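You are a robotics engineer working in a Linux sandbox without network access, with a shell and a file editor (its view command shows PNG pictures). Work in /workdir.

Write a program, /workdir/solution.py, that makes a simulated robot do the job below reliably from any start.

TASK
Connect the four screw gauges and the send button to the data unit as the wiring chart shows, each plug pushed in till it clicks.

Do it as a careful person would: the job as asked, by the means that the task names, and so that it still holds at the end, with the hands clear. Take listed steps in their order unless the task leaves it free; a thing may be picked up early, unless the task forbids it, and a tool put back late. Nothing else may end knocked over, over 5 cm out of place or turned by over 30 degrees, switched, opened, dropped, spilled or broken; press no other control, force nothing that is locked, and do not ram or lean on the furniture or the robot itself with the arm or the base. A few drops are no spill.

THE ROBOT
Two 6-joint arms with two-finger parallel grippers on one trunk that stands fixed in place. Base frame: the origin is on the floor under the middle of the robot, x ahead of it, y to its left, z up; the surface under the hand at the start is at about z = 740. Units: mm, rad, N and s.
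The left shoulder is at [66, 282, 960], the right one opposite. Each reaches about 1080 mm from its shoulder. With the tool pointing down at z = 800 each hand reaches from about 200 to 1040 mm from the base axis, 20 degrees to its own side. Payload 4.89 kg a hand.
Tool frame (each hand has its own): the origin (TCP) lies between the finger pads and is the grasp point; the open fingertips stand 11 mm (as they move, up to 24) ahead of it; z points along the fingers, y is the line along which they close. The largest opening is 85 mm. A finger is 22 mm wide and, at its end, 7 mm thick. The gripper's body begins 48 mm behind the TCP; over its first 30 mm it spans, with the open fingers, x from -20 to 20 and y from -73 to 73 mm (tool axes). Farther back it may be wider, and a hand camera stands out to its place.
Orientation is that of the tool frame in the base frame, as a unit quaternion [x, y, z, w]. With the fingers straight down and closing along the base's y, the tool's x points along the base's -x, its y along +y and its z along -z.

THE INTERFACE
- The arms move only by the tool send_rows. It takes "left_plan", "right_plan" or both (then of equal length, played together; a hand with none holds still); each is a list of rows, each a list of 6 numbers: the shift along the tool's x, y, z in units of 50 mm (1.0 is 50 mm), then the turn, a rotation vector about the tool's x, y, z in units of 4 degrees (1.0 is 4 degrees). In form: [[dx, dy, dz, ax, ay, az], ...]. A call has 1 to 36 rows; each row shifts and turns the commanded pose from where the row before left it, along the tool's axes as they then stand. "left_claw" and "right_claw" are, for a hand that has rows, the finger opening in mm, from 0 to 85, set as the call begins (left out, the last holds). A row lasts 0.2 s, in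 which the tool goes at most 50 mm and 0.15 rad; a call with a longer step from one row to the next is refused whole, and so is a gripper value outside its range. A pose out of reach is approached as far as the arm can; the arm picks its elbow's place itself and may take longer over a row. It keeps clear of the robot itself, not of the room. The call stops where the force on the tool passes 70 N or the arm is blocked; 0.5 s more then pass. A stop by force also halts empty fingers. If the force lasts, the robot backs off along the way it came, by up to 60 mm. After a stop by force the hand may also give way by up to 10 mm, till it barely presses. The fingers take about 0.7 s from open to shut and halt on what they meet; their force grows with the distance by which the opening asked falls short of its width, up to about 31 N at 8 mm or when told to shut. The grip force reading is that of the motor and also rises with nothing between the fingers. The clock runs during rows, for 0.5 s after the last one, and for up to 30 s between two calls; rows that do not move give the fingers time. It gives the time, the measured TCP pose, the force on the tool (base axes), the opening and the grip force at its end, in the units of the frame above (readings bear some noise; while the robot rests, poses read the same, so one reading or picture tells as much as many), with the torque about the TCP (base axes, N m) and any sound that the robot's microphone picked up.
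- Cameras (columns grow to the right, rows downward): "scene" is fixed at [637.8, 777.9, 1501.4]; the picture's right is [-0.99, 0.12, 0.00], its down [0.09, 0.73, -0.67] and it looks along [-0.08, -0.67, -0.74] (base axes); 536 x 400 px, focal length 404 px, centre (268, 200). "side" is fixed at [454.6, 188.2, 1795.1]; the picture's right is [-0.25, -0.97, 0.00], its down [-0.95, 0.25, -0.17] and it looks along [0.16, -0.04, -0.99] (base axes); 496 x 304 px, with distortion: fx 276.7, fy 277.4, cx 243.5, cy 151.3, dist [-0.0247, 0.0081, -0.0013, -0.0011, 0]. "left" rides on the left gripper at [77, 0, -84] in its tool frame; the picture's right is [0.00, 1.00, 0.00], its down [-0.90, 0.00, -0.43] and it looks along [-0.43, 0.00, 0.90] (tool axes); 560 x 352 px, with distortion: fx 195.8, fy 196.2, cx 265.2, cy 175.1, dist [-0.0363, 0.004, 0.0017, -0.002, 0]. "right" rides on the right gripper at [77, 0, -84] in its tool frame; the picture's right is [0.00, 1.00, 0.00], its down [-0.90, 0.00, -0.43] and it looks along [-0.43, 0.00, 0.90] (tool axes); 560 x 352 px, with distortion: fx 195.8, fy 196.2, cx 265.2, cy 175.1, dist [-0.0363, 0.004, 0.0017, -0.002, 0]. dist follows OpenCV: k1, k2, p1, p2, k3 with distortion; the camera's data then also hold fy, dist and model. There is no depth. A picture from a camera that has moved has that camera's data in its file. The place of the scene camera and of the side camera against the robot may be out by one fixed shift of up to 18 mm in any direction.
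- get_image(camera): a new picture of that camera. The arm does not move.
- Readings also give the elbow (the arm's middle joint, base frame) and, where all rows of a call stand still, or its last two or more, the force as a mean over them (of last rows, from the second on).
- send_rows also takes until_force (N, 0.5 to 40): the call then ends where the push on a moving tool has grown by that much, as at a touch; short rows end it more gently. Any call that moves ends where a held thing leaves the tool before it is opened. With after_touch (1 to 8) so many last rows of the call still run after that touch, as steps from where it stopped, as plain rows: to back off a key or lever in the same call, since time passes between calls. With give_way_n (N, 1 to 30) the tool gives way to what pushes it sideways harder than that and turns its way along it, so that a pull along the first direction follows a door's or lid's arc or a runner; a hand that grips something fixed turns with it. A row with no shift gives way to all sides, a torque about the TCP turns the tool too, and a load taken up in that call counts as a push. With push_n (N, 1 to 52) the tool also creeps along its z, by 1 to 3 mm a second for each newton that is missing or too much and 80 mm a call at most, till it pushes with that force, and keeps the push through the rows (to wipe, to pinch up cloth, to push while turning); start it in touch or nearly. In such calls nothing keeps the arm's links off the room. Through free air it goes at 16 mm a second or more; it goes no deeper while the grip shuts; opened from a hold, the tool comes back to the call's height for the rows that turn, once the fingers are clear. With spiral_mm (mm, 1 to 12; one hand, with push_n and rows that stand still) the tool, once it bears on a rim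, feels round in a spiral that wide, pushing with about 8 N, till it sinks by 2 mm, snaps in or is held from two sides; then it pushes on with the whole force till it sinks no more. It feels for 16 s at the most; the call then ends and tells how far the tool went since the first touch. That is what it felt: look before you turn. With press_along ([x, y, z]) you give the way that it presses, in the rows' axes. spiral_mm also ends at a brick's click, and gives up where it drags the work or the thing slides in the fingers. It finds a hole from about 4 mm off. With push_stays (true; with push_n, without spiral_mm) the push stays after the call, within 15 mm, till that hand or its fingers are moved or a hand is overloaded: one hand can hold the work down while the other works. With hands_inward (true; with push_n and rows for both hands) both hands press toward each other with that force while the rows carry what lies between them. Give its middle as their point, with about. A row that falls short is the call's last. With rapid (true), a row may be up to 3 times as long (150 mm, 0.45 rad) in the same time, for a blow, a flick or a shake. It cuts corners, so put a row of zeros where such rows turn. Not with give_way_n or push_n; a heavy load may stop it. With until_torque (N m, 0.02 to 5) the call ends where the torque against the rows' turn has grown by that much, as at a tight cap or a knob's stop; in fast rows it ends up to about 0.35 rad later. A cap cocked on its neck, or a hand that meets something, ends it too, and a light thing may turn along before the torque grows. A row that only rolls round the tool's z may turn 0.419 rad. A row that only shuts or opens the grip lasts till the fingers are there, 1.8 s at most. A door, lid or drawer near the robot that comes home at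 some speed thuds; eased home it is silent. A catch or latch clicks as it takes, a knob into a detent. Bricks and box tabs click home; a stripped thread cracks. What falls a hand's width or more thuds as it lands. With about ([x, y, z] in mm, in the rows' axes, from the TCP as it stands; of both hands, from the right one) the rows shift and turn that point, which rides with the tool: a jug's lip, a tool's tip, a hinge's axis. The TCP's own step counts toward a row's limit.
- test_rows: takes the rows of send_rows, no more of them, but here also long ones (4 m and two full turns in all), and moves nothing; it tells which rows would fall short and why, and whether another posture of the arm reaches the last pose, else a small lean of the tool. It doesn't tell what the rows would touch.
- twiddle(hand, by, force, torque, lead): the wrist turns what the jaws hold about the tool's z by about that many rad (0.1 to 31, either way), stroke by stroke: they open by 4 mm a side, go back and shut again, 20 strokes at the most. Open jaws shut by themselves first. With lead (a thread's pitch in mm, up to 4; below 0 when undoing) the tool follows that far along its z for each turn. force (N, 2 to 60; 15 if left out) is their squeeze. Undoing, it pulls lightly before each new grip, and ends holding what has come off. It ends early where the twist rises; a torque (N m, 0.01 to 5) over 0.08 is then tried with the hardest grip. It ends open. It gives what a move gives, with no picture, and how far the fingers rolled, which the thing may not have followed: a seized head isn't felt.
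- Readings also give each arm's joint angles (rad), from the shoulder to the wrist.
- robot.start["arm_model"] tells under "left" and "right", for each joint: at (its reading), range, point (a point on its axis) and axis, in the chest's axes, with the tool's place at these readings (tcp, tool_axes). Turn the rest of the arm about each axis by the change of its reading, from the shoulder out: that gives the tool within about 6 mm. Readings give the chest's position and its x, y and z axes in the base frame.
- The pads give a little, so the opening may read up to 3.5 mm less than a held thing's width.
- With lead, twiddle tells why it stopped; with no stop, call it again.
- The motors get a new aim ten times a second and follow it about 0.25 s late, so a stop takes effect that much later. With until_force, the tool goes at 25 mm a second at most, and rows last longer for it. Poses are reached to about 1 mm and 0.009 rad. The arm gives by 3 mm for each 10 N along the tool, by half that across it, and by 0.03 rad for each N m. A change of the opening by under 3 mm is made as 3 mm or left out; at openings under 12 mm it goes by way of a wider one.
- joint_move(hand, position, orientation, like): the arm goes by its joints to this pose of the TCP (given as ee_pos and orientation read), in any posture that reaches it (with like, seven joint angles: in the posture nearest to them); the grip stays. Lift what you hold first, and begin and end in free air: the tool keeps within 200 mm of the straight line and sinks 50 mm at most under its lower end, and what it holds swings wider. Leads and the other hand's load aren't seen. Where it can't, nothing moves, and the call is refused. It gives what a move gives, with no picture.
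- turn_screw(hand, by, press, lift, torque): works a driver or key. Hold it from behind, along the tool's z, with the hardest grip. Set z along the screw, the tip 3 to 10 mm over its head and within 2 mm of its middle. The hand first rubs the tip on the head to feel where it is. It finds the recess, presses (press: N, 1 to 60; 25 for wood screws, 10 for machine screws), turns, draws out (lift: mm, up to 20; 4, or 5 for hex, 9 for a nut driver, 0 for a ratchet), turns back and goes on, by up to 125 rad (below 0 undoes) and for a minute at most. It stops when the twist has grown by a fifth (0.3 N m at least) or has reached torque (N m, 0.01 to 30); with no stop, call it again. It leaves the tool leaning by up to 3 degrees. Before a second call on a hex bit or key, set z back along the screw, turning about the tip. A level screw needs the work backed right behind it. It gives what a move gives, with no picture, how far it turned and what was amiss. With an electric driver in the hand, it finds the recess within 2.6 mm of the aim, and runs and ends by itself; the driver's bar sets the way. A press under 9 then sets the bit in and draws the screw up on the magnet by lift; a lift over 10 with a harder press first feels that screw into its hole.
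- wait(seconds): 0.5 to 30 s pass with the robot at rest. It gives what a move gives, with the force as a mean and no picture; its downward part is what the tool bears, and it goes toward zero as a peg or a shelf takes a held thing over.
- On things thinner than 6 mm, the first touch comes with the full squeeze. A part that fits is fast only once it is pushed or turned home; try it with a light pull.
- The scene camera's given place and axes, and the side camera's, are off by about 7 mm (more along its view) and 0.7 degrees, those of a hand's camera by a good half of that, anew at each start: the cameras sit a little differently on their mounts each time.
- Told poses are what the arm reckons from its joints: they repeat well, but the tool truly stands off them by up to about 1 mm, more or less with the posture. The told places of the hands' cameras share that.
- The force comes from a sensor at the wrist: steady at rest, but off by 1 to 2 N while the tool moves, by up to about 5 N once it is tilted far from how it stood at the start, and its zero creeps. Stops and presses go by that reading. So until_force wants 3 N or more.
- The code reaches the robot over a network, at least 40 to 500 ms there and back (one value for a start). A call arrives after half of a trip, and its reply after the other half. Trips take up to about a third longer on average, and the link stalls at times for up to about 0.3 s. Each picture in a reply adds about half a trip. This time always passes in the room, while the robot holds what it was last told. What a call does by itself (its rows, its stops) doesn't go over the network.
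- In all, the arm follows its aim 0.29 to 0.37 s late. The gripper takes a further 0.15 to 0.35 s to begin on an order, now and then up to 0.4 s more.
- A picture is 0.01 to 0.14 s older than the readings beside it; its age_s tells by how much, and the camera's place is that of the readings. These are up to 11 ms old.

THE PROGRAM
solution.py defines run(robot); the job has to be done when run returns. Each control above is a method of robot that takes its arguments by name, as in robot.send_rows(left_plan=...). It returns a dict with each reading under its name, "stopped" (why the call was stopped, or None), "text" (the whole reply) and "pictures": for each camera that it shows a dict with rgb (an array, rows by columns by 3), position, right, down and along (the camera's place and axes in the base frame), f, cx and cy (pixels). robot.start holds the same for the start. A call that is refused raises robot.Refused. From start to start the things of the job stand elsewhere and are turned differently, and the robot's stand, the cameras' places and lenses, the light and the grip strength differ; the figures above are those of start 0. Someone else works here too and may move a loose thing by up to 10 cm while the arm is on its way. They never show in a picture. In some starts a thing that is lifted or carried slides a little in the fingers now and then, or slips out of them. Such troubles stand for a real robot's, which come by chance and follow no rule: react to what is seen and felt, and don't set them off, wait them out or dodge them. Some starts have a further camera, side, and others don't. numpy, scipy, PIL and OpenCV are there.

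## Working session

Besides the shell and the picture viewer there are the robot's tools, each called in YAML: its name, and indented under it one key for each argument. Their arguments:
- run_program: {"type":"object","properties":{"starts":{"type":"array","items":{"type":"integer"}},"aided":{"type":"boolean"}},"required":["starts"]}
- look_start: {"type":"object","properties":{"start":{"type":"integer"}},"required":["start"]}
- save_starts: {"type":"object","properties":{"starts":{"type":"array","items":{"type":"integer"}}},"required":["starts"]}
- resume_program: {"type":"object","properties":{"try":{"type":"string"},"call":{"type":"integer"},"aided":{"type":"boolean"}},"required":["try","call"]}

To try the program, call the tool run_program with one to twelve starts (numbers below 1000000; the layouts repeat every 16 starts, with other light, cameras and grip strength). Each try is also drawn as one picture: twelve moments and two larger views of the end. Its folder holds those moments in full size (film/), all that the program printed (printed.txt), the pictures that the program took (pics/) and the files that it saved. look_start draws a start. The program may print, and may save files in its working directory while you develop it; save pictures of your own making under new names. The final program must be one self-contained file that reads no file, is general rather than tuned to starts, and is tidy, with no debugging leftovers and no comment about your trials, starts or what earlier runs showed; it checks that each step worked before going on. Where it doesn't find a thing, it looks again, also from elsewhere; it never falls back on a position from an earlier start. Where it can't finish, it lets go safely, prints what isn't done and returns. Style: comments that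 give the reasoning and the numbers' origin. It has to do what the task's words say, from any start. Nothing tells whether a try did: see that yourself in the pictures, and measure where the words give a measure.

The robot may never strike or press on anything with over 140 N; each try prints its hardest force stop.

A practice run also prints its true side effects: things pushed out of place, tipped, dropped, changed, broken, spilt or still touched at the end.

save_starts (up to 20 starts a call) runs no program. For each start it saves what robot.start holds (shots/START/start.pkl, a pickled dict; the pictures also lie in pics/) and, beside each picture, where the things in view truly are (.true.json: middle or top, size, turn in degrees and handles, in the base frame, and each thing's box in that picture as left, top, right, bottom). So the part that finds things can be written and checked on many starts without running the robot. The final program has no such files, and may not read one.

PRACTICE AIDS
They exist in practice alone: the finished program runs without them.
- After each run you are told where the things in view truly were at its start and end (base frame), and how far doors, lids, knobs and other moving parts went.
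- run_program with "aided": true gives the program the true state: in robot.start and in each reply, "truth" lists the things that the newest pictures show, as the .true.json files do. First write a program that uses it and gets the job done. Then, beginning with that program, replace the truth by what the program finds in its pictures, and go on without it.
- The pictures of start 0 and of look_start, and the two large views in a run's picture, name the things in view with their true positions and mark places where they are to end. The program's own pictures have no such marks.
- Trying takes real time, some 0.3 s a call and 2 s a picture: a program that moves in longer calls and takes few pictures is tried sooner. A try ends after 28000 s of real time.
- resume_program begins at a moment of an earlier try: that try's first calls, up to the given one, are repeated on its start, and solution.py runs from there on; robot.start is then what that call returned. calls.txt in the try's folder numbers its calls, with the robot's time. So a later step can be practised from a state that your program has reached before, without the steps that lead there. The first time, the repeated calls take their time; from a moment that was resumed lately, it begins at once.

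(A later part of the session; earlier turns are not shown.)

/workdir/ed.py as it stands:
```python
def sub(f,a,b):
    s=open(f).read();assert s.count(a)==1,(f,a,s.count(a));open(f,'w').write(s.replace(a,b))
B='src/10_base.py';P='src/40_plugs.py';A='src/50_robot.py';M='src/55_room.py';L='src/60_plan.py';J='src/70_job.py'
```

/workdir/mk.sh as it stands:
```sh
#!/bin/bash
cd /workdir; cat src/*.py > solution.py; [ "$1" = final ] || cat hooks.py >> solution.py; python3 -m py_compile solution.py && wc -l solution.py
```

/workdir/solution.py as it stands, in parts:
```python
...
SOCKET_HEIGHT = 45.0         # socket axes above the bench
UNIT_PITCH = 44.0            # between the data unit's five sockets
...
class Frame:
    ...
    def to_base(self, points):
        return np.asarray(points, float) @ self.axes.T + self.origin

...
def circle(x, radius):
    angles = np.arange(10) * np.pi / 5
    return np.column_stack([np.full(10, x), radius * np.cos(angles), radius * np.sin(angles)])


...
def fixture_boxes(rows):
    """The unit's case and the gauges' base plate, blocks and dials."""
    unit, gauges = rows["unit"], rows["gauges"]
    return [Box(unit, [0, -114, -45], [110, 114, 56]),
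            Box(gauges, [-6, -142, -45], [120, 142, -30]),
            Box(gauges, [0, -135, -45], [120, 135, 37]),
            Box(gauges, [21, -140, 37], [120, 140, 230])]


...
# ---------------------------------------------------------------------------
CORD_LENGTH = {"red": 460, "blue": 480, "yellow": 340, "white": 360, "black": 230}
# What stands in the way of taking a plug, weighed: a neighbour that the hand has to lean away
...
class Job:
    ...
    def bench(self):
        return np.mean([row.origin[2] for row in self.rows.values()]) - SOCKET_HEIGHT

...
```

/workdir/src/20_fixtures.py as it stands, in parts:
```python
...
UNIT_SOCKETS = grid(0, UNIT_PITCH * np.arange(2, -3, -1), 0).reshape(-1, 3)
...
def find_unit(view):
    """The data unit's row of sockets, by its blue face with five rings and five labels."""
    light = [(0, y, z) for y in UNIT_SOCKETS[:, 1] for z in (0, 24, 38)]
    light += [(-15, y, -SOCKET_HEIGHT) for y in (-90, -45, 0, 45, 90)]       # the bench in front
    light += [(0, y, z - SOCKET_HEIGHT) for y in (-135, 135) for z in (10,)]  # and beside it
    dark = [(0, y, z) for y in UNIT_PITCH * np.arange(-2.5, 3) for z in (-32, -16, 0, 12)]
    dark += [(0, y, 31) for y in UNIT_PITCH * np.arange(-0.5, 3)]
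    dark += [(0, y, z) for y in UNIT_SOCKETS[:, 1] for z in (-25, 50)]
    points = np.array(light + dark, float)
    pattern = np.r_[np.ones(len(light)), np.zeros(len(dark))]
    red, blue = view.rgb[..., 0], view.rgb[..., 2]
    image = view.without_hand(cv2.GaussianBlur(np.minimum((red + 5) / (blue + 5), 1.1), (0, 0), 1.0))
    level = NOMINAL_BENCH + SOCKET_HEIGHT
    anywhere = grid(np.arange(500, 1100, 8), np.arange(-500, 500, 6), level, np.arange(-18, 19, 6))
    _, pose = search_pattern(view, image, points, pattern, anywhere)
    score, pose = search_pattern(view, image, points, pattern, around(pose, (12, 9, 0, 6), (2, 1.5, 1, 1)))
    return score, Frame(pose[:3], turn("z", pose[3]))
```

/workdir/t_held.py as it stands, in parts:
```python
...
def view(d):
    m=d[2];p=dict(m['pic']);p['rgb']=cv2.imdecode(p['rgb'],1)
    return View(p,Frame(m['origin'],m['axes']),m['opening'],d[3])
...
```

run_program:
  starts: [1014,2022,3010,4005,5015,6012,7007,8009,9005,10000,11016,12006]
  aided: false

```text
start 1014: the program ran to its end; ended at 591 s after 273 calls; force stops 0; side effects: none; picture: runs/031_start1014/film.png
truly, at the start (base frame, mm): red lead middle [752.0, 248.0, 743.0]; red plug middle [750.0, 501.0, 748.0], turned -96.0 degrees; red plug middle [760.0, -3.0, 748.0], turned -100.0 degrees; blue lead middle [733.0, 193.0, 744.0]; blue plug middle [709.0, 454.0, 748.0], turned -122.0 degrees; blue plug middle [777.0, -64.0, 748.0], turned -21.0 degrees; yellow lead middle [592.0, 160.0, 743.0]; yellow plug middle [598.0, 354.0, 748.0], turned -110.0 degrees; yellow plug middle [586.0, -34.0, 748.0], turned -39.0 degrees; white lead middle [744.0, 125.0, 744.0]; white plug middle [774.0, 322.0, 748.0], turned 8.0 degrees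; white plug middle [707.0, -73.0, 748.0], turned -157.0 degrees; black lead middle [715.0, -261.0, 743.0]; black plug middle [720.0, -159.0, 748.0], turned 74.0 degrees
truly, at the end (base frame, mm): red lead middle [722.0, 180.0, 763.0]; red plug middle [794.0, 380.0, 785.0], turned -48.0 degrees; red plug middle [794.0, -11.0, 785.0], turned 124.0 degrees; blue lead middle [717.0, 110.0, 767.0]; blue plug middle [794.0, 310.0, 785.0], turned 16.0 degrees; blue plug middle [794.0, -99.0, 785.0], turned 7.0 degrees; yellow lead middle [703.0, 133.0, 767.0]; yellow plug middle [794.0, 240.0, 785.0], turned 167.0 degrees; yellow plug middle [794.0, 33.0, 785.0], turned 96.0 degrees; white lead middle [714.0, 59.0, 758.0]; white plug middle [794.0, 170.0, 785.0], turned 17.0 degrees; white plug middle [794.0, -55.0, 785.0], turned 114.0 degrees; black lead middle [722.0, -206.0, 755.0]; black plug middle [796.0, -143.0, 785.0], turned 65.0 degrees; wiring chart middle [1106.0, -69.0, 908.0], turned -87.0 degrees
Trying again, as the blue plug did not click.
All plugs clicked and are seen to sit in their sockets.
t 590.3 pics 68 pushes 34 shifts 2 tries [1, 1, 1, 1, 1, 1, 2, 2, 1] cpu 77

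start 2022: the program ran to its end; ended at 689 s after 268 calls; force stops 0; side effects: none; picture: runs/031_start2022/film.png
truly, at the start (base frame, mm): red lead middle [752.0, 248.0, 743.0]; red plug middle [750.0, 501.0, 748.0], turned -96.0 degrees; red plug middle [760.0, -3.0, 748.0], turned -100.0 degrees; blue lead middle [733.0, 193.0, 744.0]; blue plug middle [709.0, 454.0, 748.0], turned -122.0 degrees; blue plug middle [777.0, -64.0, 748.0], turned -21.0 degrees; yellow lead middle [592.0, 160.0, 743.0]; yellow plug middle [598.0, 354.0, 748.0], turned -110.0 degrees; yellow plug middle [586.0, -34.0, 748.0], turned -39.0 degrees; white lead middle [744.0, 125.0, 744.0]; white plug middle [774.0, 322.0, 748.0], turned 8.0 degrees; white plug middle [707.0, -73.0, 748.0], turned -157.0 degrees; black lead middle [715.0, -261.0, 743.0]; black plug middle [720.0, -159.0, 748.0], turned 74.0 degrees
truly, at the end (base frame, mm): red lead middle [713.0, 182.0, 766.0]; red plug middle [794.0, 380.0, 785.0], turned -90.0 degrees; red plug middle [793.0, -11.0, 785.0], turned -91.0 degrees; blue lead middle [712.0, 110.0, 768.0]; blue plug middle [794.0, 310.0, 785.0], turned 22.0 degrees; blue plug middle [794.0, -99.0, 785.0], turned -94.0 degrees; yellow lead middle [703.0, 133.0, 768.0]; yellow plug middle [794.0, 240.0, 785.0], turned 146.0 degrees; yellow plug middle [794.0, 33.0, 785.0], turned -56.0 degrees; white lead middle [702.0, 52.0, 761.0]; white plug middle [794.0, 170.0, 785.0], turned 61.0 degrees; white plug middle [794.0, -55.0, 785.0], turned -104.0 degrees; black lead middle [722.0, -207.0, 755.0]; black plug middle [796.0, -143.0, 785.0], turned 153.0 degrees; wiring chart middle [1106.0, -69.0, 908.0], turned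 -87.0 degrees
Trying again, as the fingers did not close on the red plug alone.
All plugs clicked and are seen to sit in their sockets.
t 688.5 pics 71 pushes 19 shifts 4 tries [1, 1, 1, 1, 1, 2, 1, 1, 1] cpu 195

start 3010: the program ran to its end; ended at 435 s after 201 calls; force stops 0; side effects: none; picture: runs/031_start3010/film.png
truly, at the start (base frame, mm): red lead middle [629.0, 330.0, 743.0]; red plug middle [615.0, 584.0, 748.0], turned -88.0 degrees; red plug middle [644.0, 77.0, 748.0], turned -77.0 degrees; blue lead middle [661.0, 205.0, 743.0]; blue plug middle [640.0, 468.0, 748.0], turned -67.0 degrees; blue plug middle [681.0, -57.0, 748.0], turned -77.0 degrees; yellow lead middle [478.0, 283.0, 743.0]; yellow plug middle [467.0, 476.0, 748.0], turned -105.0 degrees; yellow plug middle [490.0, 90.0, 748.0], turned -34.0 degrees; white lead middle [600.0, 288.0, 743.0]; white plug middle [594.0, 491.0, 748.0], turned -77.0 degrees; white plug middle [606.0, 84.0, 748.0], turned -81.0 degrees; black lead middle [609.0, -172.0, 743.0]; black plug middle [593.0, -71.0, 748.0], turned 86.0 degrees; wiring chart middle [972.0, 2.0, 908.0], turned -87.0 degrees
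truly, at the end (base frame, mm): red lead middle [618.0, 284.0, 762.0]; red plug middle [694.0, 480.0, 785.0], turned 147.0 degrees; red plug middle [694.0, 89.0, 785.0], turned 46.0 degrees; blue lead middle [616.0, 207.0, 758.0]; blue plug middle [694.0, 410.0, 785.0], turned 90.0 degrees; blue plug middle [694.0, 1.0, 785.0], turned -124.0 degrees; yellow lead middle [604.0, 233.0, 766.0]; yellow plug middle [694.0, 340.0, 785.0], turned 164.0 degrees; yellow plug middle [694.0, 133.0, 785.0], turned 78.0 degrees; white lead middle [601.0, 155.0, 763.0]; white plug middle [694.0, 270.0, 785.0], turned 175.0 degrees; white plug middle [694.0, 45.0, 785.0], turned 79.0 degrees; black lead middle [621.0, -106.0, 758.0]; black plug middle [696.0, -43.0, 785.0], turned 130.0 degrees; wiring chart middle [972.0, 2.0, 908.0], turned -87.0 degrees
All plugs clicked and are seen to sit in their sockets.
t 433.6 pics 59 pushes 18 shifts 1 tries [1, 1, 1, 1, 1, 1, 1, 1, 1] cpu 53

start 4005: the program ran to its end; ended at 457 s after 218 calls; force stops 0; side effects: none; picture: runs/031_start4005/film.png
truly, at the start (base frame, mm): red lead middle [806.0, 182.0, 743.0]; red plug middle [751.0, 429.0, 748.0], turned -77.0 degrees; red plug middle [860.0, -66.0, 748.0], turned -72.0 degrees; blue lead middle [862.0, 119.0, 743.0]; blue plug middle [879.0, 381.0, 748.0], turned -82.0 degrees; blue plug middle [843.0, -143.0, 748.0], turned -95.0 degrees; yellow lead middle [673.0, 29.0, 743.0]; yellow plug middle [657.0, 222.0, 748.0], turned -103.0 degrees; yellow plug middle [688.0, -164.0, 748.0], turned -32.0 degrees; white lead middle [867.0, 37.0, 744.0]; white plug middle [854.0, 241.0, 748.0], turned -80.0 degrees; white plug middle [883.0, -166.0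, 748.0], turned -88.0 degrees; black lead middle [814.0, -342.0, 743.0]; black plug middle [786.0, -255.0, 748.0], turned 52.0 degrees
truly, at the end (base frame, mm): red lead middle [818.0, 134.0, 760.0]; red plug middle [894.0, 330.0, 785.0], turned 149.0 degrees; red plug middle [894.0, -61.0, 785.0], turned -65.0 degrees; blue lead middle [817.0, 55.0, 758.0]; blue plug middle [894.0, 260.0, 785.0], turned 149.0 degrees; blue plug middle [894.0, -149.0, 785.0], turned -150.0 degrees; yellow lead middle [803.0, 83.0, 766.0]; yellow plug middle [894.0, 190.0, 785.0], turned 101.0 degrees; yellow plug middle [894.0, -17.0, 785.0], turned 28.0 degrees; white lead middle [801.0, 4.0, 763.0]; white plug middle [894.0, 120.0, 785.0], turned 91.0 degrees; white plug middle [894.0, -105.0, 785.0], turned 35.0 degrees; black lead middle [820.0, -255.0, 762.0]; black plug middle [896.0, -193.0, 785.0], turned 140.0 degrees; wiring chart middle [1170.0, -96.0, 908.0], turned -107.0 degrees
All plugs clicked and are seen to sit in their sockets.
t 456.9 pics 62 pushes 19 shifts 2 tries [1, 1, 1, 1, 1, 1, 1, 1, 1] cpu 69

start 5015: the program ran to its end; ended at 468 s after 216 calls; force stops 0; side effects: none; picture: runs/031_start5015/film.png
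truly, at the start (base frame, mm): red lead middle [477.0, 191.0, 743.0]; red plug middle [466.0, 444.0, 748.0], turned -88.0 degrees; red plug middle [488.0, -63.0, 748.0], turned -78.0 degrees; blue lead middle [645.0, 297.0, 744.0]; blue plug middle [593.0, 551.0, 748.0], turned -130.0 degrees; blue plug middle [681.0, 40.0, 748.0], turned -10.0 degrees; yellow lead middle [516.0, 270.0, 743.0]; yellow plug middle [507.0, 463.0, 748.0], turned -106.0 degrees; yellow plug middle [524.0, 76.0, 748.0], turned -34.0 degrees; white lead middle [639.0, 157.0, 744.0]; white plug middle [610.0, 357.0, 748.0], turned 2.0 degrees; white plug middle [678.0, -41.0, 748.0], turned -153.0 degrees; black lead middle [601.0, -162.0, 743.0]; black plug middle [580.0, -57.0, 748.0], turned 92.0 degrees
truly, at the end (base frame, mm): red lead middle [612.0, 279.0, 768.0]; red plug middle [694.0, 479.0, 785.0], turned -111.0 degrees; red plug middle [694.0, 89.0, 785.0], turned 102.0 degrees; blue lead middle [623.0, 209.0, 766.0]; blue plug middle [694.0, 410.0, 785.0], turned -152.0 degrees; blue plug middle [694.0, 1.0, 785.0], turned -104.0 degrees; yellow lead middle [606.0, 244.0, 763.0]; yellow plug middle [694.0, 340.0, 785.0], turned 108.0 degrees; yellow plug middle [694.0, 133.0, 785.0], turned -141.0 degrees; white lead middle [611.0, 139.0, 764.0]; white plug middle [694.0, 270.0, 785.0], turned 58.0 degrees; white plug middle [694.0, 45.0, 785.0], turned 175.0 degrees; black lead middle [621.0, -107.0, 758.0]; black plug middle [696.0, -43.0, 785.0], turned -113.0 degrees; wiring chart middle [987.0, 65.0, 908.0], turned -86.0 degrees
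All plugs clicked and are seen to sit in their sockets.
t 467.4 pics 62 pushes 18 shifts 2 tries [1, 1, 1, 1, 1, 1, 1, 1, 1] cpu 60

start 6012: the program ran to its end; ended at 447 s after 216 calls; force stops 0; side effects: none; picture: runs/031_start6012/film.png
truly, at the start (base frame, mm): red lead middle [572.0, 104.0, 743.0]; red plug middle [568.0, 358.0, 748.0], turned 93.0 degrees; red plug middle [544.0, -147.0, 748.0], turned 65.0 degrees; blue lead middle [628.0, -7.0, 743.0]; blue plug middle [689.0, 250.0, 748.0], turned -89.0 degrees; blue plug middle [565.0, -263.0, 748.0], turned -97.0 degrees; yellow lead middle [607.0, 184.0, 743.0]; yellow plug middle [650.0, 373.0, 748.0], turned 80.0 degrees; yellow plug middle [560.0, -5.0, 748.0], turned 85.0 degrees; white lead middle [717.0, 53.0, 743.0]; white plug middle [733.0, 256.0, 748.0], turned -83.0 degrees; white plug middle [701.0, -150.0, 748.0], turned -87.0 degrees; black lead middle [648.0, -307.0, 743.0]; black plug middle [625.0, -200.0, 748.0], turned 95.0 degrees
truly, at the end (base frame, mm): red lead middle [664.0, 133.0, 765.0]; red plug middle [744.0, 330.0, 785.0], turned -98.0 degrees; red plug middle [744.0, -61.0, 785.0], turned 119.0 degrees; blue lead middle [662.0, 55.0, 766.0]; blue plug middle [744.0, 260.0, 785.0], turned 82.0 degrees; blue plug middle [743.0, -149.0, 786.0], turned -10.0 degrees; yellow lead middle [665.0, 100.0, 767.0]; yellow plug middle [744.0, 190.0, 785.0], turned 158.0 degrees; yellow plug middle [744.0, -17.0, 785.0], turned 26.0 degrees; white lead middle [653.0, 1.0, 761.0]; white plug middle [743.0, 120.0, 785.0], turned 173.0 degrees; white plug middle [744.0, -105.0, 785.0], turned 77.0 degrees; black lead middle [671.0, -257.0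, 758.0]; black plug middle [746.0, -193.0, 785.0], turned 129.0 degrees; wiring chart middle [998.0, -314.0, 908.0], turned -89.0 degrees
All plugs clicked and are seen to sit in their sockets.
t 446.9 pics 59 pushes 23 shifts 1 tries [1, 1, 1, 1, 1, 1, 1, 1, 1] cpu 44

start 7007: the program ran to its end; ended at 493 s after 231 calls; force stops 0; side effects: none; picture: runs/031_start7007/film.png
truly, at the start (base frame, mm): red lead middle [703.0, 395.0, 743.0]; red plug middle [700.0, 649.0, 748.0], turned -90.0 degrees; red plug middle [706.0, 142.0, 748.0], turned -80.0 degrees; blue lead middle [725.0, 282.0, 743.0]; blue plug middle [735.0, 545.0, 748.0], turned -74.0 degrees; blue plug middle [714.0, 18.0, 748.0], turned -84.0 degrees; yellow lead middle [597.0, 369.0, 743.0]; yellow plug middle [584.0, 562.0, 748.0], turned -104.0 degrees; yellow plug middle [609.0, 176.0, 748.0], turned -33.0 degrees; white lead middle [596.0, 191.0, 743.0]; white plug middle [627.0, 393.0, 748.0], turned -88.0 degrees; white plug middle [565.0, -10.0, 748.0], turned -91.0 degrees; black lead middle [649.0, -126.0, 743.0]; black plug middle [606.0, -30.0, 748.0], turned 100.0 degrees
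truly, at the end (base frame, mm): red lead middle [669.0, 334.0, 759.0]; red plug middle [744.0, 530.0, 785.0], turned 76.0 degrees; red plug middle [744.0, 139.0, 785.0], turned 87.0 degrees; blue lead middle [667.0, 255.0, 758.0]; blue plug middle [744.0, 460.0, 785.0], turned 139.0 degrees; blue plug middle [744.0, 51.0, 785.0], turned 144.0 degrees; yellow lead middle [653.0, 284.0, 767.0]; yellow plug middle [744.0, 390.0, 785.0], turned 99.0 degrees; yellow plug middle [744.0, 183.0, 785.0], turned 100.0 degrees; white lead middle [651.0, 204.0, 762.0]; white plug middle [744.0, 320.0, 785.0], turned 39.0 degrees; white plug middle [744.0, 95.0, 785.0], turned 83.0 degrees; black lead middle [671.0, -56.0, 759.0]; black plug middle [746.0, 7.0, 785.0], turned -100.0 degrees; wiring chart middle [993.0, -82.0, 908.0], turned -106.0 degrees
All plugs clicked and are seen to sit in their sockets.
t 491.9 pics 64 pushes 20 shifts 2 tries [1, 1, 1, 1, 1, 1, 2, 1, 1] cpu 67

start 8009: the program ran to its end; ended at 536 s after 237 calls; force stops 0; side effects: none; picture: runs/031_start8009/film.png
truly, at the start (base frame, mm): red lead middle [662.0, 90.0, 743.0]; red plug middle [683.0, 337.0, 748.0], turned -95.0 degrees; red plug middle [639.0, -155.0, 748.0], turned -97.0 degrees; blue lead middle [655.0, 183.0, 744.0]; blue plug middle [639.0, 446.0, 748.0], turned -70.0 degrees; blue plug middle [669.0, -80.0, 748.0], turned -88.0 degrees; yellow lead middle [519.0, 250.0, 744.0]; yellow plug middle [508.0, 443.0, 748.0], turned -86.0 degrees; yellow plug middle [546.0, 60.0, 748.0], turned -75.0 degrees; white lead middle [511.0, 102.0, 744.0]; white plug middle [473.0, 296.0, 748.0], turned -89.0 degrees; white plug middle [513.0, -100.0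, 748.0], turned -9.0 degrees; black lead middle [595.0, -226.0, 743.0]; black plug middle [552.0, -131.0, 748.0], turned 98.0 degrees; wiring chart middle [963.0, -60.0, 908.0], turned -94.0 degrees
truly, at the end (base frame, mm): red lead middle [619.0, 234.0, 760.0]; red plug middle [694.0, 430.0, 785.0], turned 89.0 degrees; red plug middle [694.0, 39.0, 785.0], turned 22.0 degrees; blue lead middle [615.0, 157.0, 758.0]; blue plug middle [694.0, 360.0, 785.0], turned 58.0 degrees; blue plug middle [694.0, -49.0, 785.0], turned -41.0 degrees; yellow lead middle [604.0, 182.0, 766.0]; yellow plug middle [694.0, 290.0, 785.0], turned 124.0 degrees; yellow plug middle [693.0, 83.0, 785.0], turned 8.0 degrees; white lead middle [602.0, 104.0, 762.0]; white plug middle [694.0, 220.0, 785.0], turned 92.0 degrees; white plug middle [694.0, -5.0, 785.0], turned 59.0 degrees; black lead middle [620.0, -157.0, 761.0]; black plug middle [696.0, -93.0, 785.0], turned -162.0 degrees; wiring chart middle [963.0, -60.0, 908.0], turned -94.0 degrees
All plugs clicked and are seen to sit in their sockets.
t 535.4 pics 65 pushes 18 shifts 3 tries [1, 1, 1, 1, 1, 1, 1, 1, 1] cpu 104

start 9005: the program ran to its end; ended at 406 s after 197 calls; force stops 0; side effects: none; picture: runs/031_start9005/film.png
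truly, at the start (base frame, mm): red lead middle [755.0, 158.0, 745.0]; red plug middle [727.0, 409.0, 748.0], turned -100.0 degrees; red plug middle [810.0, -89.0, 748.0], turned -82.0 degrees; blue lead middle [731.0, -7.0, 743.0]; blue plug middle [781.0, 252.0, 748.0], turned -57.0 degrees; blue plug middle [687.0, -268.0, 748.0], turned 13.0 degrees; yellow lead middle [790.0, -22.0, 743.0]; yellow plug middle [804.0, 166.0, 748.0], turned -98.0 degrees; yellow plug middle [773.0, -210.0, 748.0], turned -96.0 degrees; white lead middle [718.0, 102.0, 744.0]; white plug middle [712.0, 306.0, 748.0], turned -79.0 degrees; white plug middle [726.0, -101.0, 748.0], turned -86.0 degrees; black lead middle [755.0, -332.0, 743.0]; black plug middle [723.0, -238.0, 748.0], turned 83.0 degrees
truly, at the end (base frame, mm): red lead middle [763.0, 134.0, 769.0]; red plug middle [844.0, 330.0, 785.0], turned 150.0 degrees; red plug middle [844.0, -61.0, 785.0], turned 91.0 degrees; blue lead middle [760.0, 54.0, 766.0]; blue plug middle [844.0, 260.0, 785.0], turned 48.0 degrees; blue plug middle [844.0, -149.0, 785.0], turned 43.0 degrees; yellow lead middle [754.0, 82.0, 765.0]; yellow plug middle [844.0, 190.0, 785.0], turned 87.0 degrees; yellow plug middle [844.0, -17.0, 785.0], turned 40.0 degrees; white lead middle [753.0, -4.0, 765.0]; white plug middle [843.0, 120.0, 785.0], turned 139.0 degrees; white plug middle [844.0, -105.0, 785.0], turned -92.0 degrees; black lead middle [770.0, -256.0, 761.0]; black plug middle [846.0, -193.0, 785.0], turned -172.0 degrees; wiring chart middle [1165.0, -178.0, 908.0], turned -93.0 degrees
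All plugs clicked and are seen to sit in their sockets.
t 405.5 pics 56 pushes 18 shifts None tries [1, 1, 1, 1, 1, 1, 1, 1, 1] cpu 26

start 10000: the program ran to its end; ended at 407 s after 213 calls; force stops 0; side effects: none; picture: runs/031_start10000/film.png
truly, at the start (base frame, mm): red lead middle [544.0, 222.0, 743.0]; red plug middle [550.0, 476.0, 748.0], turned -92.0 degrees; red plug middle [539.0, -31.0, 748.0], turned -81.0 degrees; blue lead middle [632.0, 216.0, 743.0]; blue plug middle [631.0, 480.0, 748.0], turned -71.0 degrees; blue plug middle [633.0, -48.0, 748.0], turned -81.0 degrees; yellow lead middle [484.0, 170.0, 743.0]; yellow plug middle [494.0, 364.0, 748.0], turned -111.0 degrees; yellow plug middle [474.0, -23.0, 748.0], turned -40.0 degrees; white lead middle [667.0, 130.0, 743.0]; white plug middle [649.0, 333.0, 748.0], turned -74.0 degrees; white plug middle [684.0, -73.0, 748.0], turned -78.0 degrees; black lead middle [611.0, -237.0, 743.0]; black plug middle [586.0, -147.0, 748.0], turned 62.0 degrees; wiring chart middle [940.0, -89.0, 908.0], turned -105.0 degrees
truly, at the end (base frame, mm): red lead middle [614.0, 234.0, 767.0]; red plug middle [694.0, 430.0, 785.0], turned 84.0 degrees; red plug middle [694.0, 39.0, 785.0], turned 4.0 degrees; blue lead middle [617.0, 155.0, 759.0]; blue plug middle [694.0, 360.0, 785.0], turned -138.0 degrees; blue plug middle [694.0, -49.0, 785.0], turned 11.0 degrees; yellow lead middle [603.0, 182.0, 767.0]; yellow plug middle [694.0, 290.0, 785.0], turned 124.0 degrees; yellow plug middle [694.0, 83.0, 785.0], turned 20.0 degrees; white lead middle [602.0, 103.0, 762.0]; white plug middle [694.0, 220.0, 785.0], turned 113.0 degrees; white plug middle [694.0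, -5.0, 785.0], turned -12.0 degrees; black lead middle [620.0, -155.0, 762.0]; black plug middle [696.0, -93.0, 785.0], turned 153.0 degrees; wiring chart middle [940.0, -89.0, 908.0], turned -105.0 degrees
All plugs clicked and are seen to sit in their sockets.
t 406.3 pics 61 pushes 20 shifts 1 tries [1, 1, 1, 1, 1, 1, 1, 1, 2] cpu 36

start 11016: the program ran to its end; ended at 438 s after 193 calls; force stops 0; side effects: none; picture: runs/031_start11016/film.png
truly, at the start (base frame, mm): red lead middle [669.0, 269.0, 743.0]; red plug middle [636.0, 521.0, 748.0], turned -83.0 degrees; red plug middle [703.0, 18.0, 748.0], turned -77.0 degrees; blue lead middle [747.0, 161.0, 743.0]; blue plug middle [795.0, 419.0, 748.0], turned -86.0 degrees; blue plug middle [697.0, -96.0, 748.0], turned -91.0 degrees; yellow lead middle [696.0, 345.0, 743.0]; yellow plug middle [744.0, 532.0, 748.0], turned -115.0 degrees; yellow plug middle [654.0, 156.0, 748.0], turned -105.0 degrees; white lead middle [734.0, 251.0, 744.0]; white plug middle [757.0, 451.0, 748.0], turned -68.0 degrees; white plug middle [757.0, 51.0, 748.0], turned -80.0 degrees; black lead middle [761.0, -179.0, 743.0]; black plug middle [749.0, -82.0, 748.0], turned 72.0 degrees
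truly, at the end (base frame, mm): red lead middle [761.0, 279.0, 769.0]; red plug middle [844.0, 480.0, 785.0], turned -97.0 degrees; red plug middle [844.0, 89.0, 785.0], turned -180.0 degrees; blue lead middle [761.0, 205.0, 767.0]; blue plug middle [844.0, 410.0, 785.0], turned 54.0 degrees; blue plug middle [844.0, 1.0, 785.0], turned 94.0 degrees; yellow lead middle [755.0, 244.0, 764.0]; yellow plug middle [844.0, 340.0, 785.0], turned 147.0 degrees; yellow plug middle [844.0, 133.0, 785.0], turned 52.0 degrees; white lead middle [752.0, 155.0, 761.0]; white plug middle [844.0, 270.0, 785.0], turned 132.0 degrees; white plug middle [844.0, 45.0, 785.0], turned -47.0 degrees; black lead middle [770.0, -106.0, 760.0]; black plug middle [846.0, -43.0, 785.0], turned -112.0 degrees; wiring chart middle [1077.0, -147.0, 908.0], turned -92.0 degrees
All plugs clicked and are seen to sit in their sockets.
t 436.2 pics 56 pushes 19 shifts None tries [1, 1, 1, 1, 1, 1, 1, 1, 1] cpu 26

start 12006: the program ran to its end; ended at 560 s after 258 calls; force stops 0; side effects: none; picture: runs/031_start12006/film.png
truly, at the start (base frame, mm): red lead middle [752.0, 248.0, 743.0]; red plug middle [750.0, 501.0, 748.0], turned -96.0 degrees; red plug middle [760.0, -3.0, 748.0], turned -100.0 degrees; blue lead middle [733.0, 193.0, 744.0]; blue plug middle [709.0, 454.0, 748.0], turned -122.0 degrees; blue plug middle [777.0, -64.0, 748.0], turned -21.0 degrees; yellow lead middle [592.0, 160.0, 743.0]; yellow plug middle [598.0, 354.0, 748.0], turned -110.0 degrees; yellow plug middle [586.0, -34.0, 748.0], turned -39.0 degrees; white lead middle [744.0, 125.0, 744.0]; white plug middle [774.0, 322.0, 748.0], turned 8.0 degrees; white plug middle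 [707.0, -73.0, 748.0], turned -157.0 degrees; black lead middle [715.0, -261.0, 743.0]; black plug middle [720.0, -159.0, 748.0], turned 74.0 degrees
truly, at the end (base frame, mm): red lead middle [712.0, 183.0, 769.0]; red plug middle [794.0, 380.0, 784.0], turned -90.0 degrees; red plug middle [794.0, -11.0, 785.0], turned -90.0 degrees; blue lead middle [712.0, 109.0, 766.0]; blue plug middle [794.0, 310.0, 785.0], turned 81.0 degrees; blue plug middle [794.0, -99.0, 785.0], turned 100.0 degrees; yellow lead middle [705.0, 130.0, 765.0]; yellow plug middle [794.0, 240.0, 785.0], turned -174.0 degrees; yellow plug middle [794.0, 33.0, 785.0], turned 93.0 degrees; white lead middle [702.0, 55.0, 759.0]; white plug middle [793.0, 170.0, 784.0], turned 6.0 degrees; white plug middle [794.0, -55.0, 785.0], turned -175.0 degrees; black lead middle [722.0, -207.0, 755.0]; black plug middle [796.0, -143.0, 785.0], turned -102.0 degrees; wiring chart middle [1106.0, -69.0, 908.0], turned -87.0 degrees
Trying again, as the fingers did not close on the red plug alone.
Trying again, as the fingers did not close on the red plug alone.
All plugs clicked and are seen to sit in their sockets.
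t 560.1 pics 68 pushes 18 shifts 2 tries [1, 1, 1, 1, 1, 3, 1, 1, 1] cpu 107
```

```bash
cd /workdir; grep -B38 -A5 "did not click" runs/031_start1014/log.txt | cut -c1-200; grep -B4 -A9 "spiral" runs/031_start6012/log.txt | cut -c1-200; grep -h "PUSH AGAIN" runs/031*/log.txt
```

```text
 349.8      send left 5 {} [774.6 171.4 860. ] F [ 0.  -0.6 -2.3] w 24.8 g 0.1   
 351.8    look 46 left survey
 351.8    look 47 right survey
 351.8 SURVEY yellow(-212,410,89 q0.93) yellow(-224,20,-92 q0.93) blue(-115,446,70 q0.91) blue(-116,-54,-127 q0.87) || redg:-0.3/89 whig:0.3/81 redu:1.1/88 whiu:0.6/80 blau:0.1/68
 351.8    order 0.4 bluu:0.0 blug:0.0 yelu:0.2 yelg:0.0
 351.8 CONNECT blue(-116,-54,-127 q0.87) unit 3 (20, 0.0, -3.0, 0.0)
 357.6    look 48 right hover
 357.6    close blue(-118,-56,-119 q0.83)  over 0
 359.5      send right 3 {} [701.2 -93.8 789.6] F [-0.6  0.3  0.7] w 25.2 g 0.1   
 362.9      send right 13 {'until_force': 4} [ 696.7 -101.3  766.6] F [-0.5  0.1  0.5] w 25.2 g 0.1   
 364.6      send right 3 {'right_claw': 19} [ 696.6 -101.3  766.6] F [-0.5  0.1  0.7] w 19.2 g 0.0   
 366.0      send right 3 {'right_claw': 16} [ 696.6 -101.3  766.6] F [-0.3 -0.1  0.6] w 15.9 g 0.1   
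 367.9      send right 3 {'right_claw': 0} [ 696.6 -101.3  766.6] F [-0.4  0.1  0.7] w 15.9 g 35.6   
 374.6      send right 30 {'until_force': 6.0} [746.3 -98.2 834.3] F [-1.   0.2 -1. ] w 15.9 g 35.6   
 374.6    look 49 right held
 374.6    held 
 377.7      send right 10 {'until_force': 6.0} [767.6 -98.  802.9] F [-1.1 -0.3 -0.2] w 15.9 g 35.8   
 380.5      send right 10 {'push_n': 20.0} [777.2 -97.9 803.2] F [-20.6  -1.5   3.7] w 15.9 g 35.8   
 382.1      send right 4 {} [770.6 -97.8 802.5] F [-0.2 -0.5 -0.1] w 15.9 g 35.3   
 383.1      send right 1 {'until_force': 6.0} [768.7 -97.8 803.2] F [-0.1 -0.4  0.2] w 15.9 g 36.2   
 390.8      send right 3 {'push_n': 20.0, 'spiral_mm': 7} [780.  -99.5 809. ] F [-4.7 -0.1  1.4] w 15.9 g 34.6  stopped in row 3 (right hand): it sank and bears again, or is held from two sides; the c
 392.6      send right 5 {'push_n': 20.0} [781.1 -99.5 809.1] F [-18.7  -1.2   4.7] w 15.9 g 36.2   
 393.8      send right 2 {} [780.1 -99.3 807. ] F [-19.4  -1.8   4.4] w 15.9 g 35.5   
 395.4      send right 4 {'push_n': 20.0} [780.1 -99.3 807. ] F [-19.2  -2.4   4.2] w 15.9 g 35.8   
 396.6      send right 2 {} [783.1 -99.1 810.9] F [-20.2  -1.    4.1] w 15.9 g 35.3   
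 398.2      send right 4 {'push_n': 20.0} [783.1 -99.2 810.8] F [-18.7  -1.5   4.4] w 15.9 g 35.3   
 399.6      send right 3 {} [778.4 -99.8 804.8] F [-19.3  -2.8   4.1] w 15.9 g 35.6   
 401.2      send right 4 {'push_n': 20.0} [778.4 -99.8 804.8] F [-19.4  -2.8   4.4] w 15.9 g 35.6   
 402.4      send right 2 {} [777.3 -99.9 802.5] F [-21.7  -1.8   4.6] w 15.9 g 35.8   
 403.9      send right 4 {'push_n': 20.0} [777.2 -99.9 802.4] F [-20.7  -1.6   5.5] w 15.9 g 36.1   
 405.2      send right 2 {} [776.9 -99.8 800.2] F [-19.8  -1.3   3.6] w 15.9 g 35.4   
 406.8      send right 4 {'push_n': 20.0} [776.9 -99.8 800.2] F [-19.6  -1.4   3.7] w 15.9 g 35.2   
 408.8      send right 6 {} [758.4 -99.5 799.1] F [-0.2 -0.2  0. ] w 15.9 g 35.4   
 408.8 PUT DOWN
 410.8      send right 6 {'until_force': 6.0} [ 736.1 -100.2  802.2] F [ 0.2 -0.3  0.3] w 15.9 g 35.5   
 414.0      send right 12 {'until_force': 4} [ 736.2 -100.4  767. ] F [-0.3 -0.3  0.5] w 15.9 g 35.7   
 415.6      send right 3 {'right_claw': 25.0} [ 736.2 -100.4  767.1] F [-0.3 -0.4  0.4] w 24.8 g 0.0   
 417.4      send right 5 {} [ 715.9 -100.9  823.1] F [-0.5 -0.5  0.4] w 24.8 g 0.1   
 417.4 PRINT Trying again, as the blue plug did not click.
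 419.2    look 50 left survey
 419.2    look 51 right survey
 419.2 SURVEY yellow(-212,410,89 q0.93) yellow(-224,20,-92 q0.94) blue(-114,431,84 q0.91) blue(-51,-71,-29 q0.87) || redg:0.0/89 whig:0.7/82 redu:1.0/88 whiu:0.1/81 bluu:1.2/0! blau:0.6/67
 419.2    order 0.5 bluu:0.1 blug:0.1 yelu:0.2 yelg:0.0
 419.2 CONNECT blue(-51,-71,-29 q0.87) unit 3 (20, 0.0, -3.0, 0.0)
 109.7      send left 10 {'until_force': 6.0} [720.1 118.9 805.6] F [-0.5 -0.1 -0.2] w 16.1 g 43.5   
 112.5      send left 10 {'push_n': 20.0} [734.2 119.  807.3] F [-21.7   3.3   6. ] w 16.1 g 43.3   
 114.1      send left 4 {} [728.7 119.5 805.4] F [ 0.2 -0.2  0.2] w 16.1 g 43.8   
 115.3      send left 2 {'until_force': 6.0} [720.3 118.8 806.4] F [ 0.5 -0.2  0.2] w 16.1 g 43.6   
 126.5      send left 3 {'push_n': 20.0, 'spiral_mm': 7} [736.4 119.6 809.5] F [-2.4  0.1  2.4] w 16.1 g 43.7  stopped in row 3 (left hand): it sank and bears again, or is held from two sides; the com
 128.3      send left 5 {'push_n': 20.0} [736.7 119.6 809.8] F [-18.3   1.9   6. ] w 16.1 g 43.6   
 129.5      send left 2 {} [735.4 119.5 808.3] F [-19.4   2.9   6.5] w 16.1 g 43.7   
 131.2      send left 4 {'push_n': 20.0} [735.4 119.4 808.3] F [-18.    2.6   5.9] w 16.1 g 43.7   
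 132.4      send left 2 {} [734.7 119.4 806.3] F [-17.7   2.7   5.4] w 16.1 g 43.7   
 134.0      send left 4 {'push_n': 20.0} [735.  119.4 806.3] F [-18.4   2.6   5.7] w 16.1 g 43.7   
 135.2      send left 2 {} [737.7 119.4 804.2] F [-7.6  0.2  2.1] w 16.1 g 43.8 HEARD snap  
 136.7      send left 3 {'push_n': 20.0} [738.2 119.5 804.2] F [-19.3   2.    4.8] w 16.1 g 44.2   
 139.1      send left 3 {'left_claw': 25.0} [738.1 119.5 804.2] F [-0.2 -0.1  0.4] w 24.8 g 0.3   
 140.9      send left 5 {} [719.3 120.7 857.5] F [ 0.  -0.1  0.1] w 24.8 g 0.1   
--
 314.0      send right 11 {'until_force': 6.0} [ 718.4 -150.4  804.5] F [ 0.5  0.9 -0.4] w 16.1 g 43.5   
 316.8      send right 10 {'push_n': 20.0} [ 724.7 -150.7  804. ] F [-20.4  -1.    3.6] w 16.1 g 44.0   
 318.4      send right 4 {} [ 719.2 -150.9  803.6] F [ 0.3  0.4 -0.4] w 16.1 g 43.7   
 319.4      send right 1 {'until_force': 6.0} [ 718.7 -149.9  804.7] F [ 1.   0.  -0.4] w 16.1 g 43.3   
 324.6      send right 3 {'push_n': 20.0, 'spiral_mm': 7} [ 734.5 -148.9  807.4] F [-2.3  0.3  0.1] w 16.1 g 43.8 HEARD snap stopped in row 3 (right hand): it sank and bears again, or is held from two
 326.0      send right 3 {'push_n': 20.0} [ 734.8 -148.8  807.7] F [-19.   -1.6   4.4] w 16.1 g 43.4   
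 328.6      send right 3 {'right_claw': 25.0} [ 734.7 -148.8  807.6] F [ 0.6  0.4 -0.3] w 24.8 g 0.0   
 330.2      send right 4 {} [ 723.6 -149.3  864.5] F [ 0.6  0.9 -0.2] w 24.8 g 0.2   
 332.1    look 45 left survey
 332.1    look 46 right survey
 332.1 SURVEY red(-215,-43,-104 q0.90) red(-190,465,92 q0.90) yellow(-206,87,-115 q0.91) || blug:0.6/87 yelg:1.1/90 whig:0.9/79 whiu:0.1/81 bluu:-0.0/85 blau:-0.9/62
 332.1    order 0.4 redg:0.1 redu:0.0 yelu:0.1
 332.1 CONNECT red(-190,465,92 q0.90) gauges 0 (20, 0.0, -3.0, 0.0)
 337.0    look 47 left hover
 174.1 PUSH AGAIN black plug into socket 5 from the left of the unit 0.13449343751127252
 294.1 PUSH AGAIN white plug into socket 3 from the left of the unit 1.8534116854968574
 398.1 PUSH AGAIN white plug into socket 3 from the left of the unit 1.0049410589102505
```

```bash
cd /workdir && cp -r src old/src_031 && ./mk.sh final && grep -n -i "hook\|truth\|open(\|pickle\|debug\|start [0-9]\|trial\|earlier run" solution.py; grep -n "print(" solution.py; awk 'length>120' solution.py | wc -l; grep -n "^\s*#" solution.py | grep -v -- "-----" | cut -c1-150 | sed -n 1,200p | wc -l; sed -n '/^def circle/,/^PLUG_BACK/p;/^def find_gauges/,/+4p/p' solution.py | head -30; grep -n "for z in (10,)" solution.py
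```

```text
1576 solution.py
1009:            print(f"Looking again, as {trouble}.")
1558:                print(f"Trying again, as {trouble}.")
1562:        print(f"Stopped, as {trouble}.")
1564:            print("Not done:", task)
1576:        print("All plugs clicked and are seen to sit in their sockets.")
0
57
def find_gauges(view, unit):
    """The gauges' row of sockets, by four dark holes in light rings, somewhere beside the unit."""
    circle = np.array([(0, np.cos(a), np.sin(a)) for a in np.arange(8) * np.pi / 4])
    spots = np.concatenate([1.0 * circle[::2], 7.5 * circle])
    points = (GAUGE_SOCKETS[:, None] + spots).reshape(-1, 3)
    pattern = np.tile(np.r_[np.zeros(4), np.ones(8)], len(GAUGE_SOCKETS))
    image = view.without_hand(cv2.GaussianBlur(view.rgb[..., 1], (0, 0), 0.8))
    guess = np.append(unit.to_base([0, 330, 0]), unit.yaw)
    # The height is left free as well: it takes up the camera's error along its view.
    _, pose = search_pattern(view, image, points, pattern, around(guess, (40, 120, 12, 7.5), (2.5, 2.5, 4, 1.5)))
    score, pose = search_pattern(view, image, points, pattern, around(pose, (4, 4, 3, 1.5), (1, 1, 1, 0.5)))
    return score, Frame(pose[:3], turn("z", pose[3]))


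ROW_SOCKETS = {"unit": UNIT_SOCKETS, "gauges": GAUGE_SOCKETS}


def calibrate(views, rows):
    """One hand camera's true mounting and the rows' poses, from pictures taken at different tilts.

    A camera sits up to 9 mm and half a degree off its told place, far more than a socket
    forgives. That offset turns with the hand while the sockets stay, which tells them apart.
    """
    guess = np.concatenate([np.zeros(6)] + [np.append(row.origin, row.yaw) for row in rows.values()])
    spread = np.array([5, 5, 5, 0.01, 0.01, 0.01] + [20, 20, 20, 5] * len(rows))

    def place(values):
        for view in views:
            view.remount(values[:6])
        return {name: Frame(pose[:3], turn("z", pose[3])) for name, pose in zip(rows, values[6:].reshape(-1, 4))}
186:    light += [(0, y, z - SOCKET_HEIGHT) for y in (-135, 135) for z in (10,)]  # and beside it
```

```bash
cd /workdir && cat > e5.py <<'EOF'
from ed import *
F='src/20_fixtures.py'; S='src/22_sockets.py'
sub(F, '''    light = [(0, y, z) for y in UNIT_SOCKETS[:, 1] for z in (0, 24, 38)]
    light += [(-15, y, -SOCKET_HEIGHT) for y in (-90, -45, 0, 45, 90)]       # the bench in front
    light += [(0, y, z - SOCKET_HEIGHT) for y in (-135, 135) for z in (10,)]  # and beside it
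    dark = [(0, y, z) for y in UNIT_PITCH * np.arange(-2.5, 3) for z in (-32, -16, 0, 12)]
''', '''    light = [(0, y, z) for y in UNIT_SOCKETS[:, 1] for z in (0, 24, 38)]     # rings and labels
    light += [(-15, y, -SOCKET_HEIGHT) for y in (-90, -45, 0, 45, 90)]       # the bench in front
    light += [(0, y, 10 - SOCKET_HEIGHT) for y in (-135, 135)]               # and beside it
    dark = [(0, y, z) for y in UNIT_PITCH * np.arange(-2.5, 3) for z in (-32, -16, 0, 12)]
''')
sub(F, '''    red, blue = view.rgb[..., 0], view.rgb[..., 2]
''', '''    # The ratio of red to blue sets the face off from all that is grey or white, in any light.
    red, blue = view.rgb[..., 0], view.rgb[..., 2]
''')
sub(S, '''    circle = np.array([(0, np.cos(a), np.sin(a)) for a in np.arange(8) * np.pi / 4])
    spots = np.concatenate([1.0 * circle[::2], 7.5 * circle])
''', '''    ring = np.array([(0, np.cos(a), np.sin(a)) for a in np.arange(8) * np.pi / 4])
    spots = np.concatenate([1.0 * ring[::2], 7.5 * ring])
''')
sub(S, '''    guess = np.append(unit.to_base([0, 330, 0]), unit.yaw)
''', '''    # The two rows stand in line; with a gap between the cases their middles are about 330 mm apart.
    guess = np.append(unit.to_base([0, 330, 0]), unit.yaw)
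''')
sub(M, '''    """The unit's case and the gauges' base plate, blocks and dials."""''',
       '''    """The unit's case and the gauges' base plate, blocks and dials, as measured in pictures."""''')
sub(L, '''CORD_LENGTH = {"red": 460,''', '''# From sleeve to sleeve, measured along the cords as they lie on the bench.
CORD_LENGTH = {"red": 460,''')
EOF
python3 e5.py && ./mk.sh final && diff <(cat old/src_031/*.py) solution.py
```

```text
1579 solution.py
184c184
<     light = [(0, y, z) for y in UNIT_SOCKETS[:, 1] for z in (0, 24, 38)]
---
>     light = [(0, y, z) for y in UNIT_SOCKETS[:, 1] for z in (0, 24, 38)]     # rings and labels
186c186
<     light += [(0, y, z - SOCKET_HEIGHT) for y in (-135, 135) for z in (10,)]  # and beside it
---
>     light += [(0, y, 10 - SOCKET_HEIGHT) for y in (-135, 135)]               # and beside it
191a192
>     # The ratio of red to blue sets the face off from all that is grey or white, in any light.
245,246c246,247
<     circle = np.array([(0, np.cos(a), np.sin(a)) for a in np.arange(8) * np.pi / 4])
<     spots = np.concatenate([1.0 * circle[::2], 7.5 * circle])
---
>     ring = np.array([(0, np.cos(a), np.sin(a)) for a in np.arange(8) * np.pi / 4])
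>     spots = np.concatenate([1.0 * ring[::2], 7.5 * ring])
249a251
>     # The two rows stand in line; with a gap between the cases their middles are about 330 mm apart.
728c730
<     """The unit's case and the gauges' base plate, blocks and dials."""
---
>     """The unit's case and the gauges' base plate, blocks and dials, as measured in pictures."""
875a878
> # From sleeve to sleeve, measured along the cords as they lie on the bench.
```

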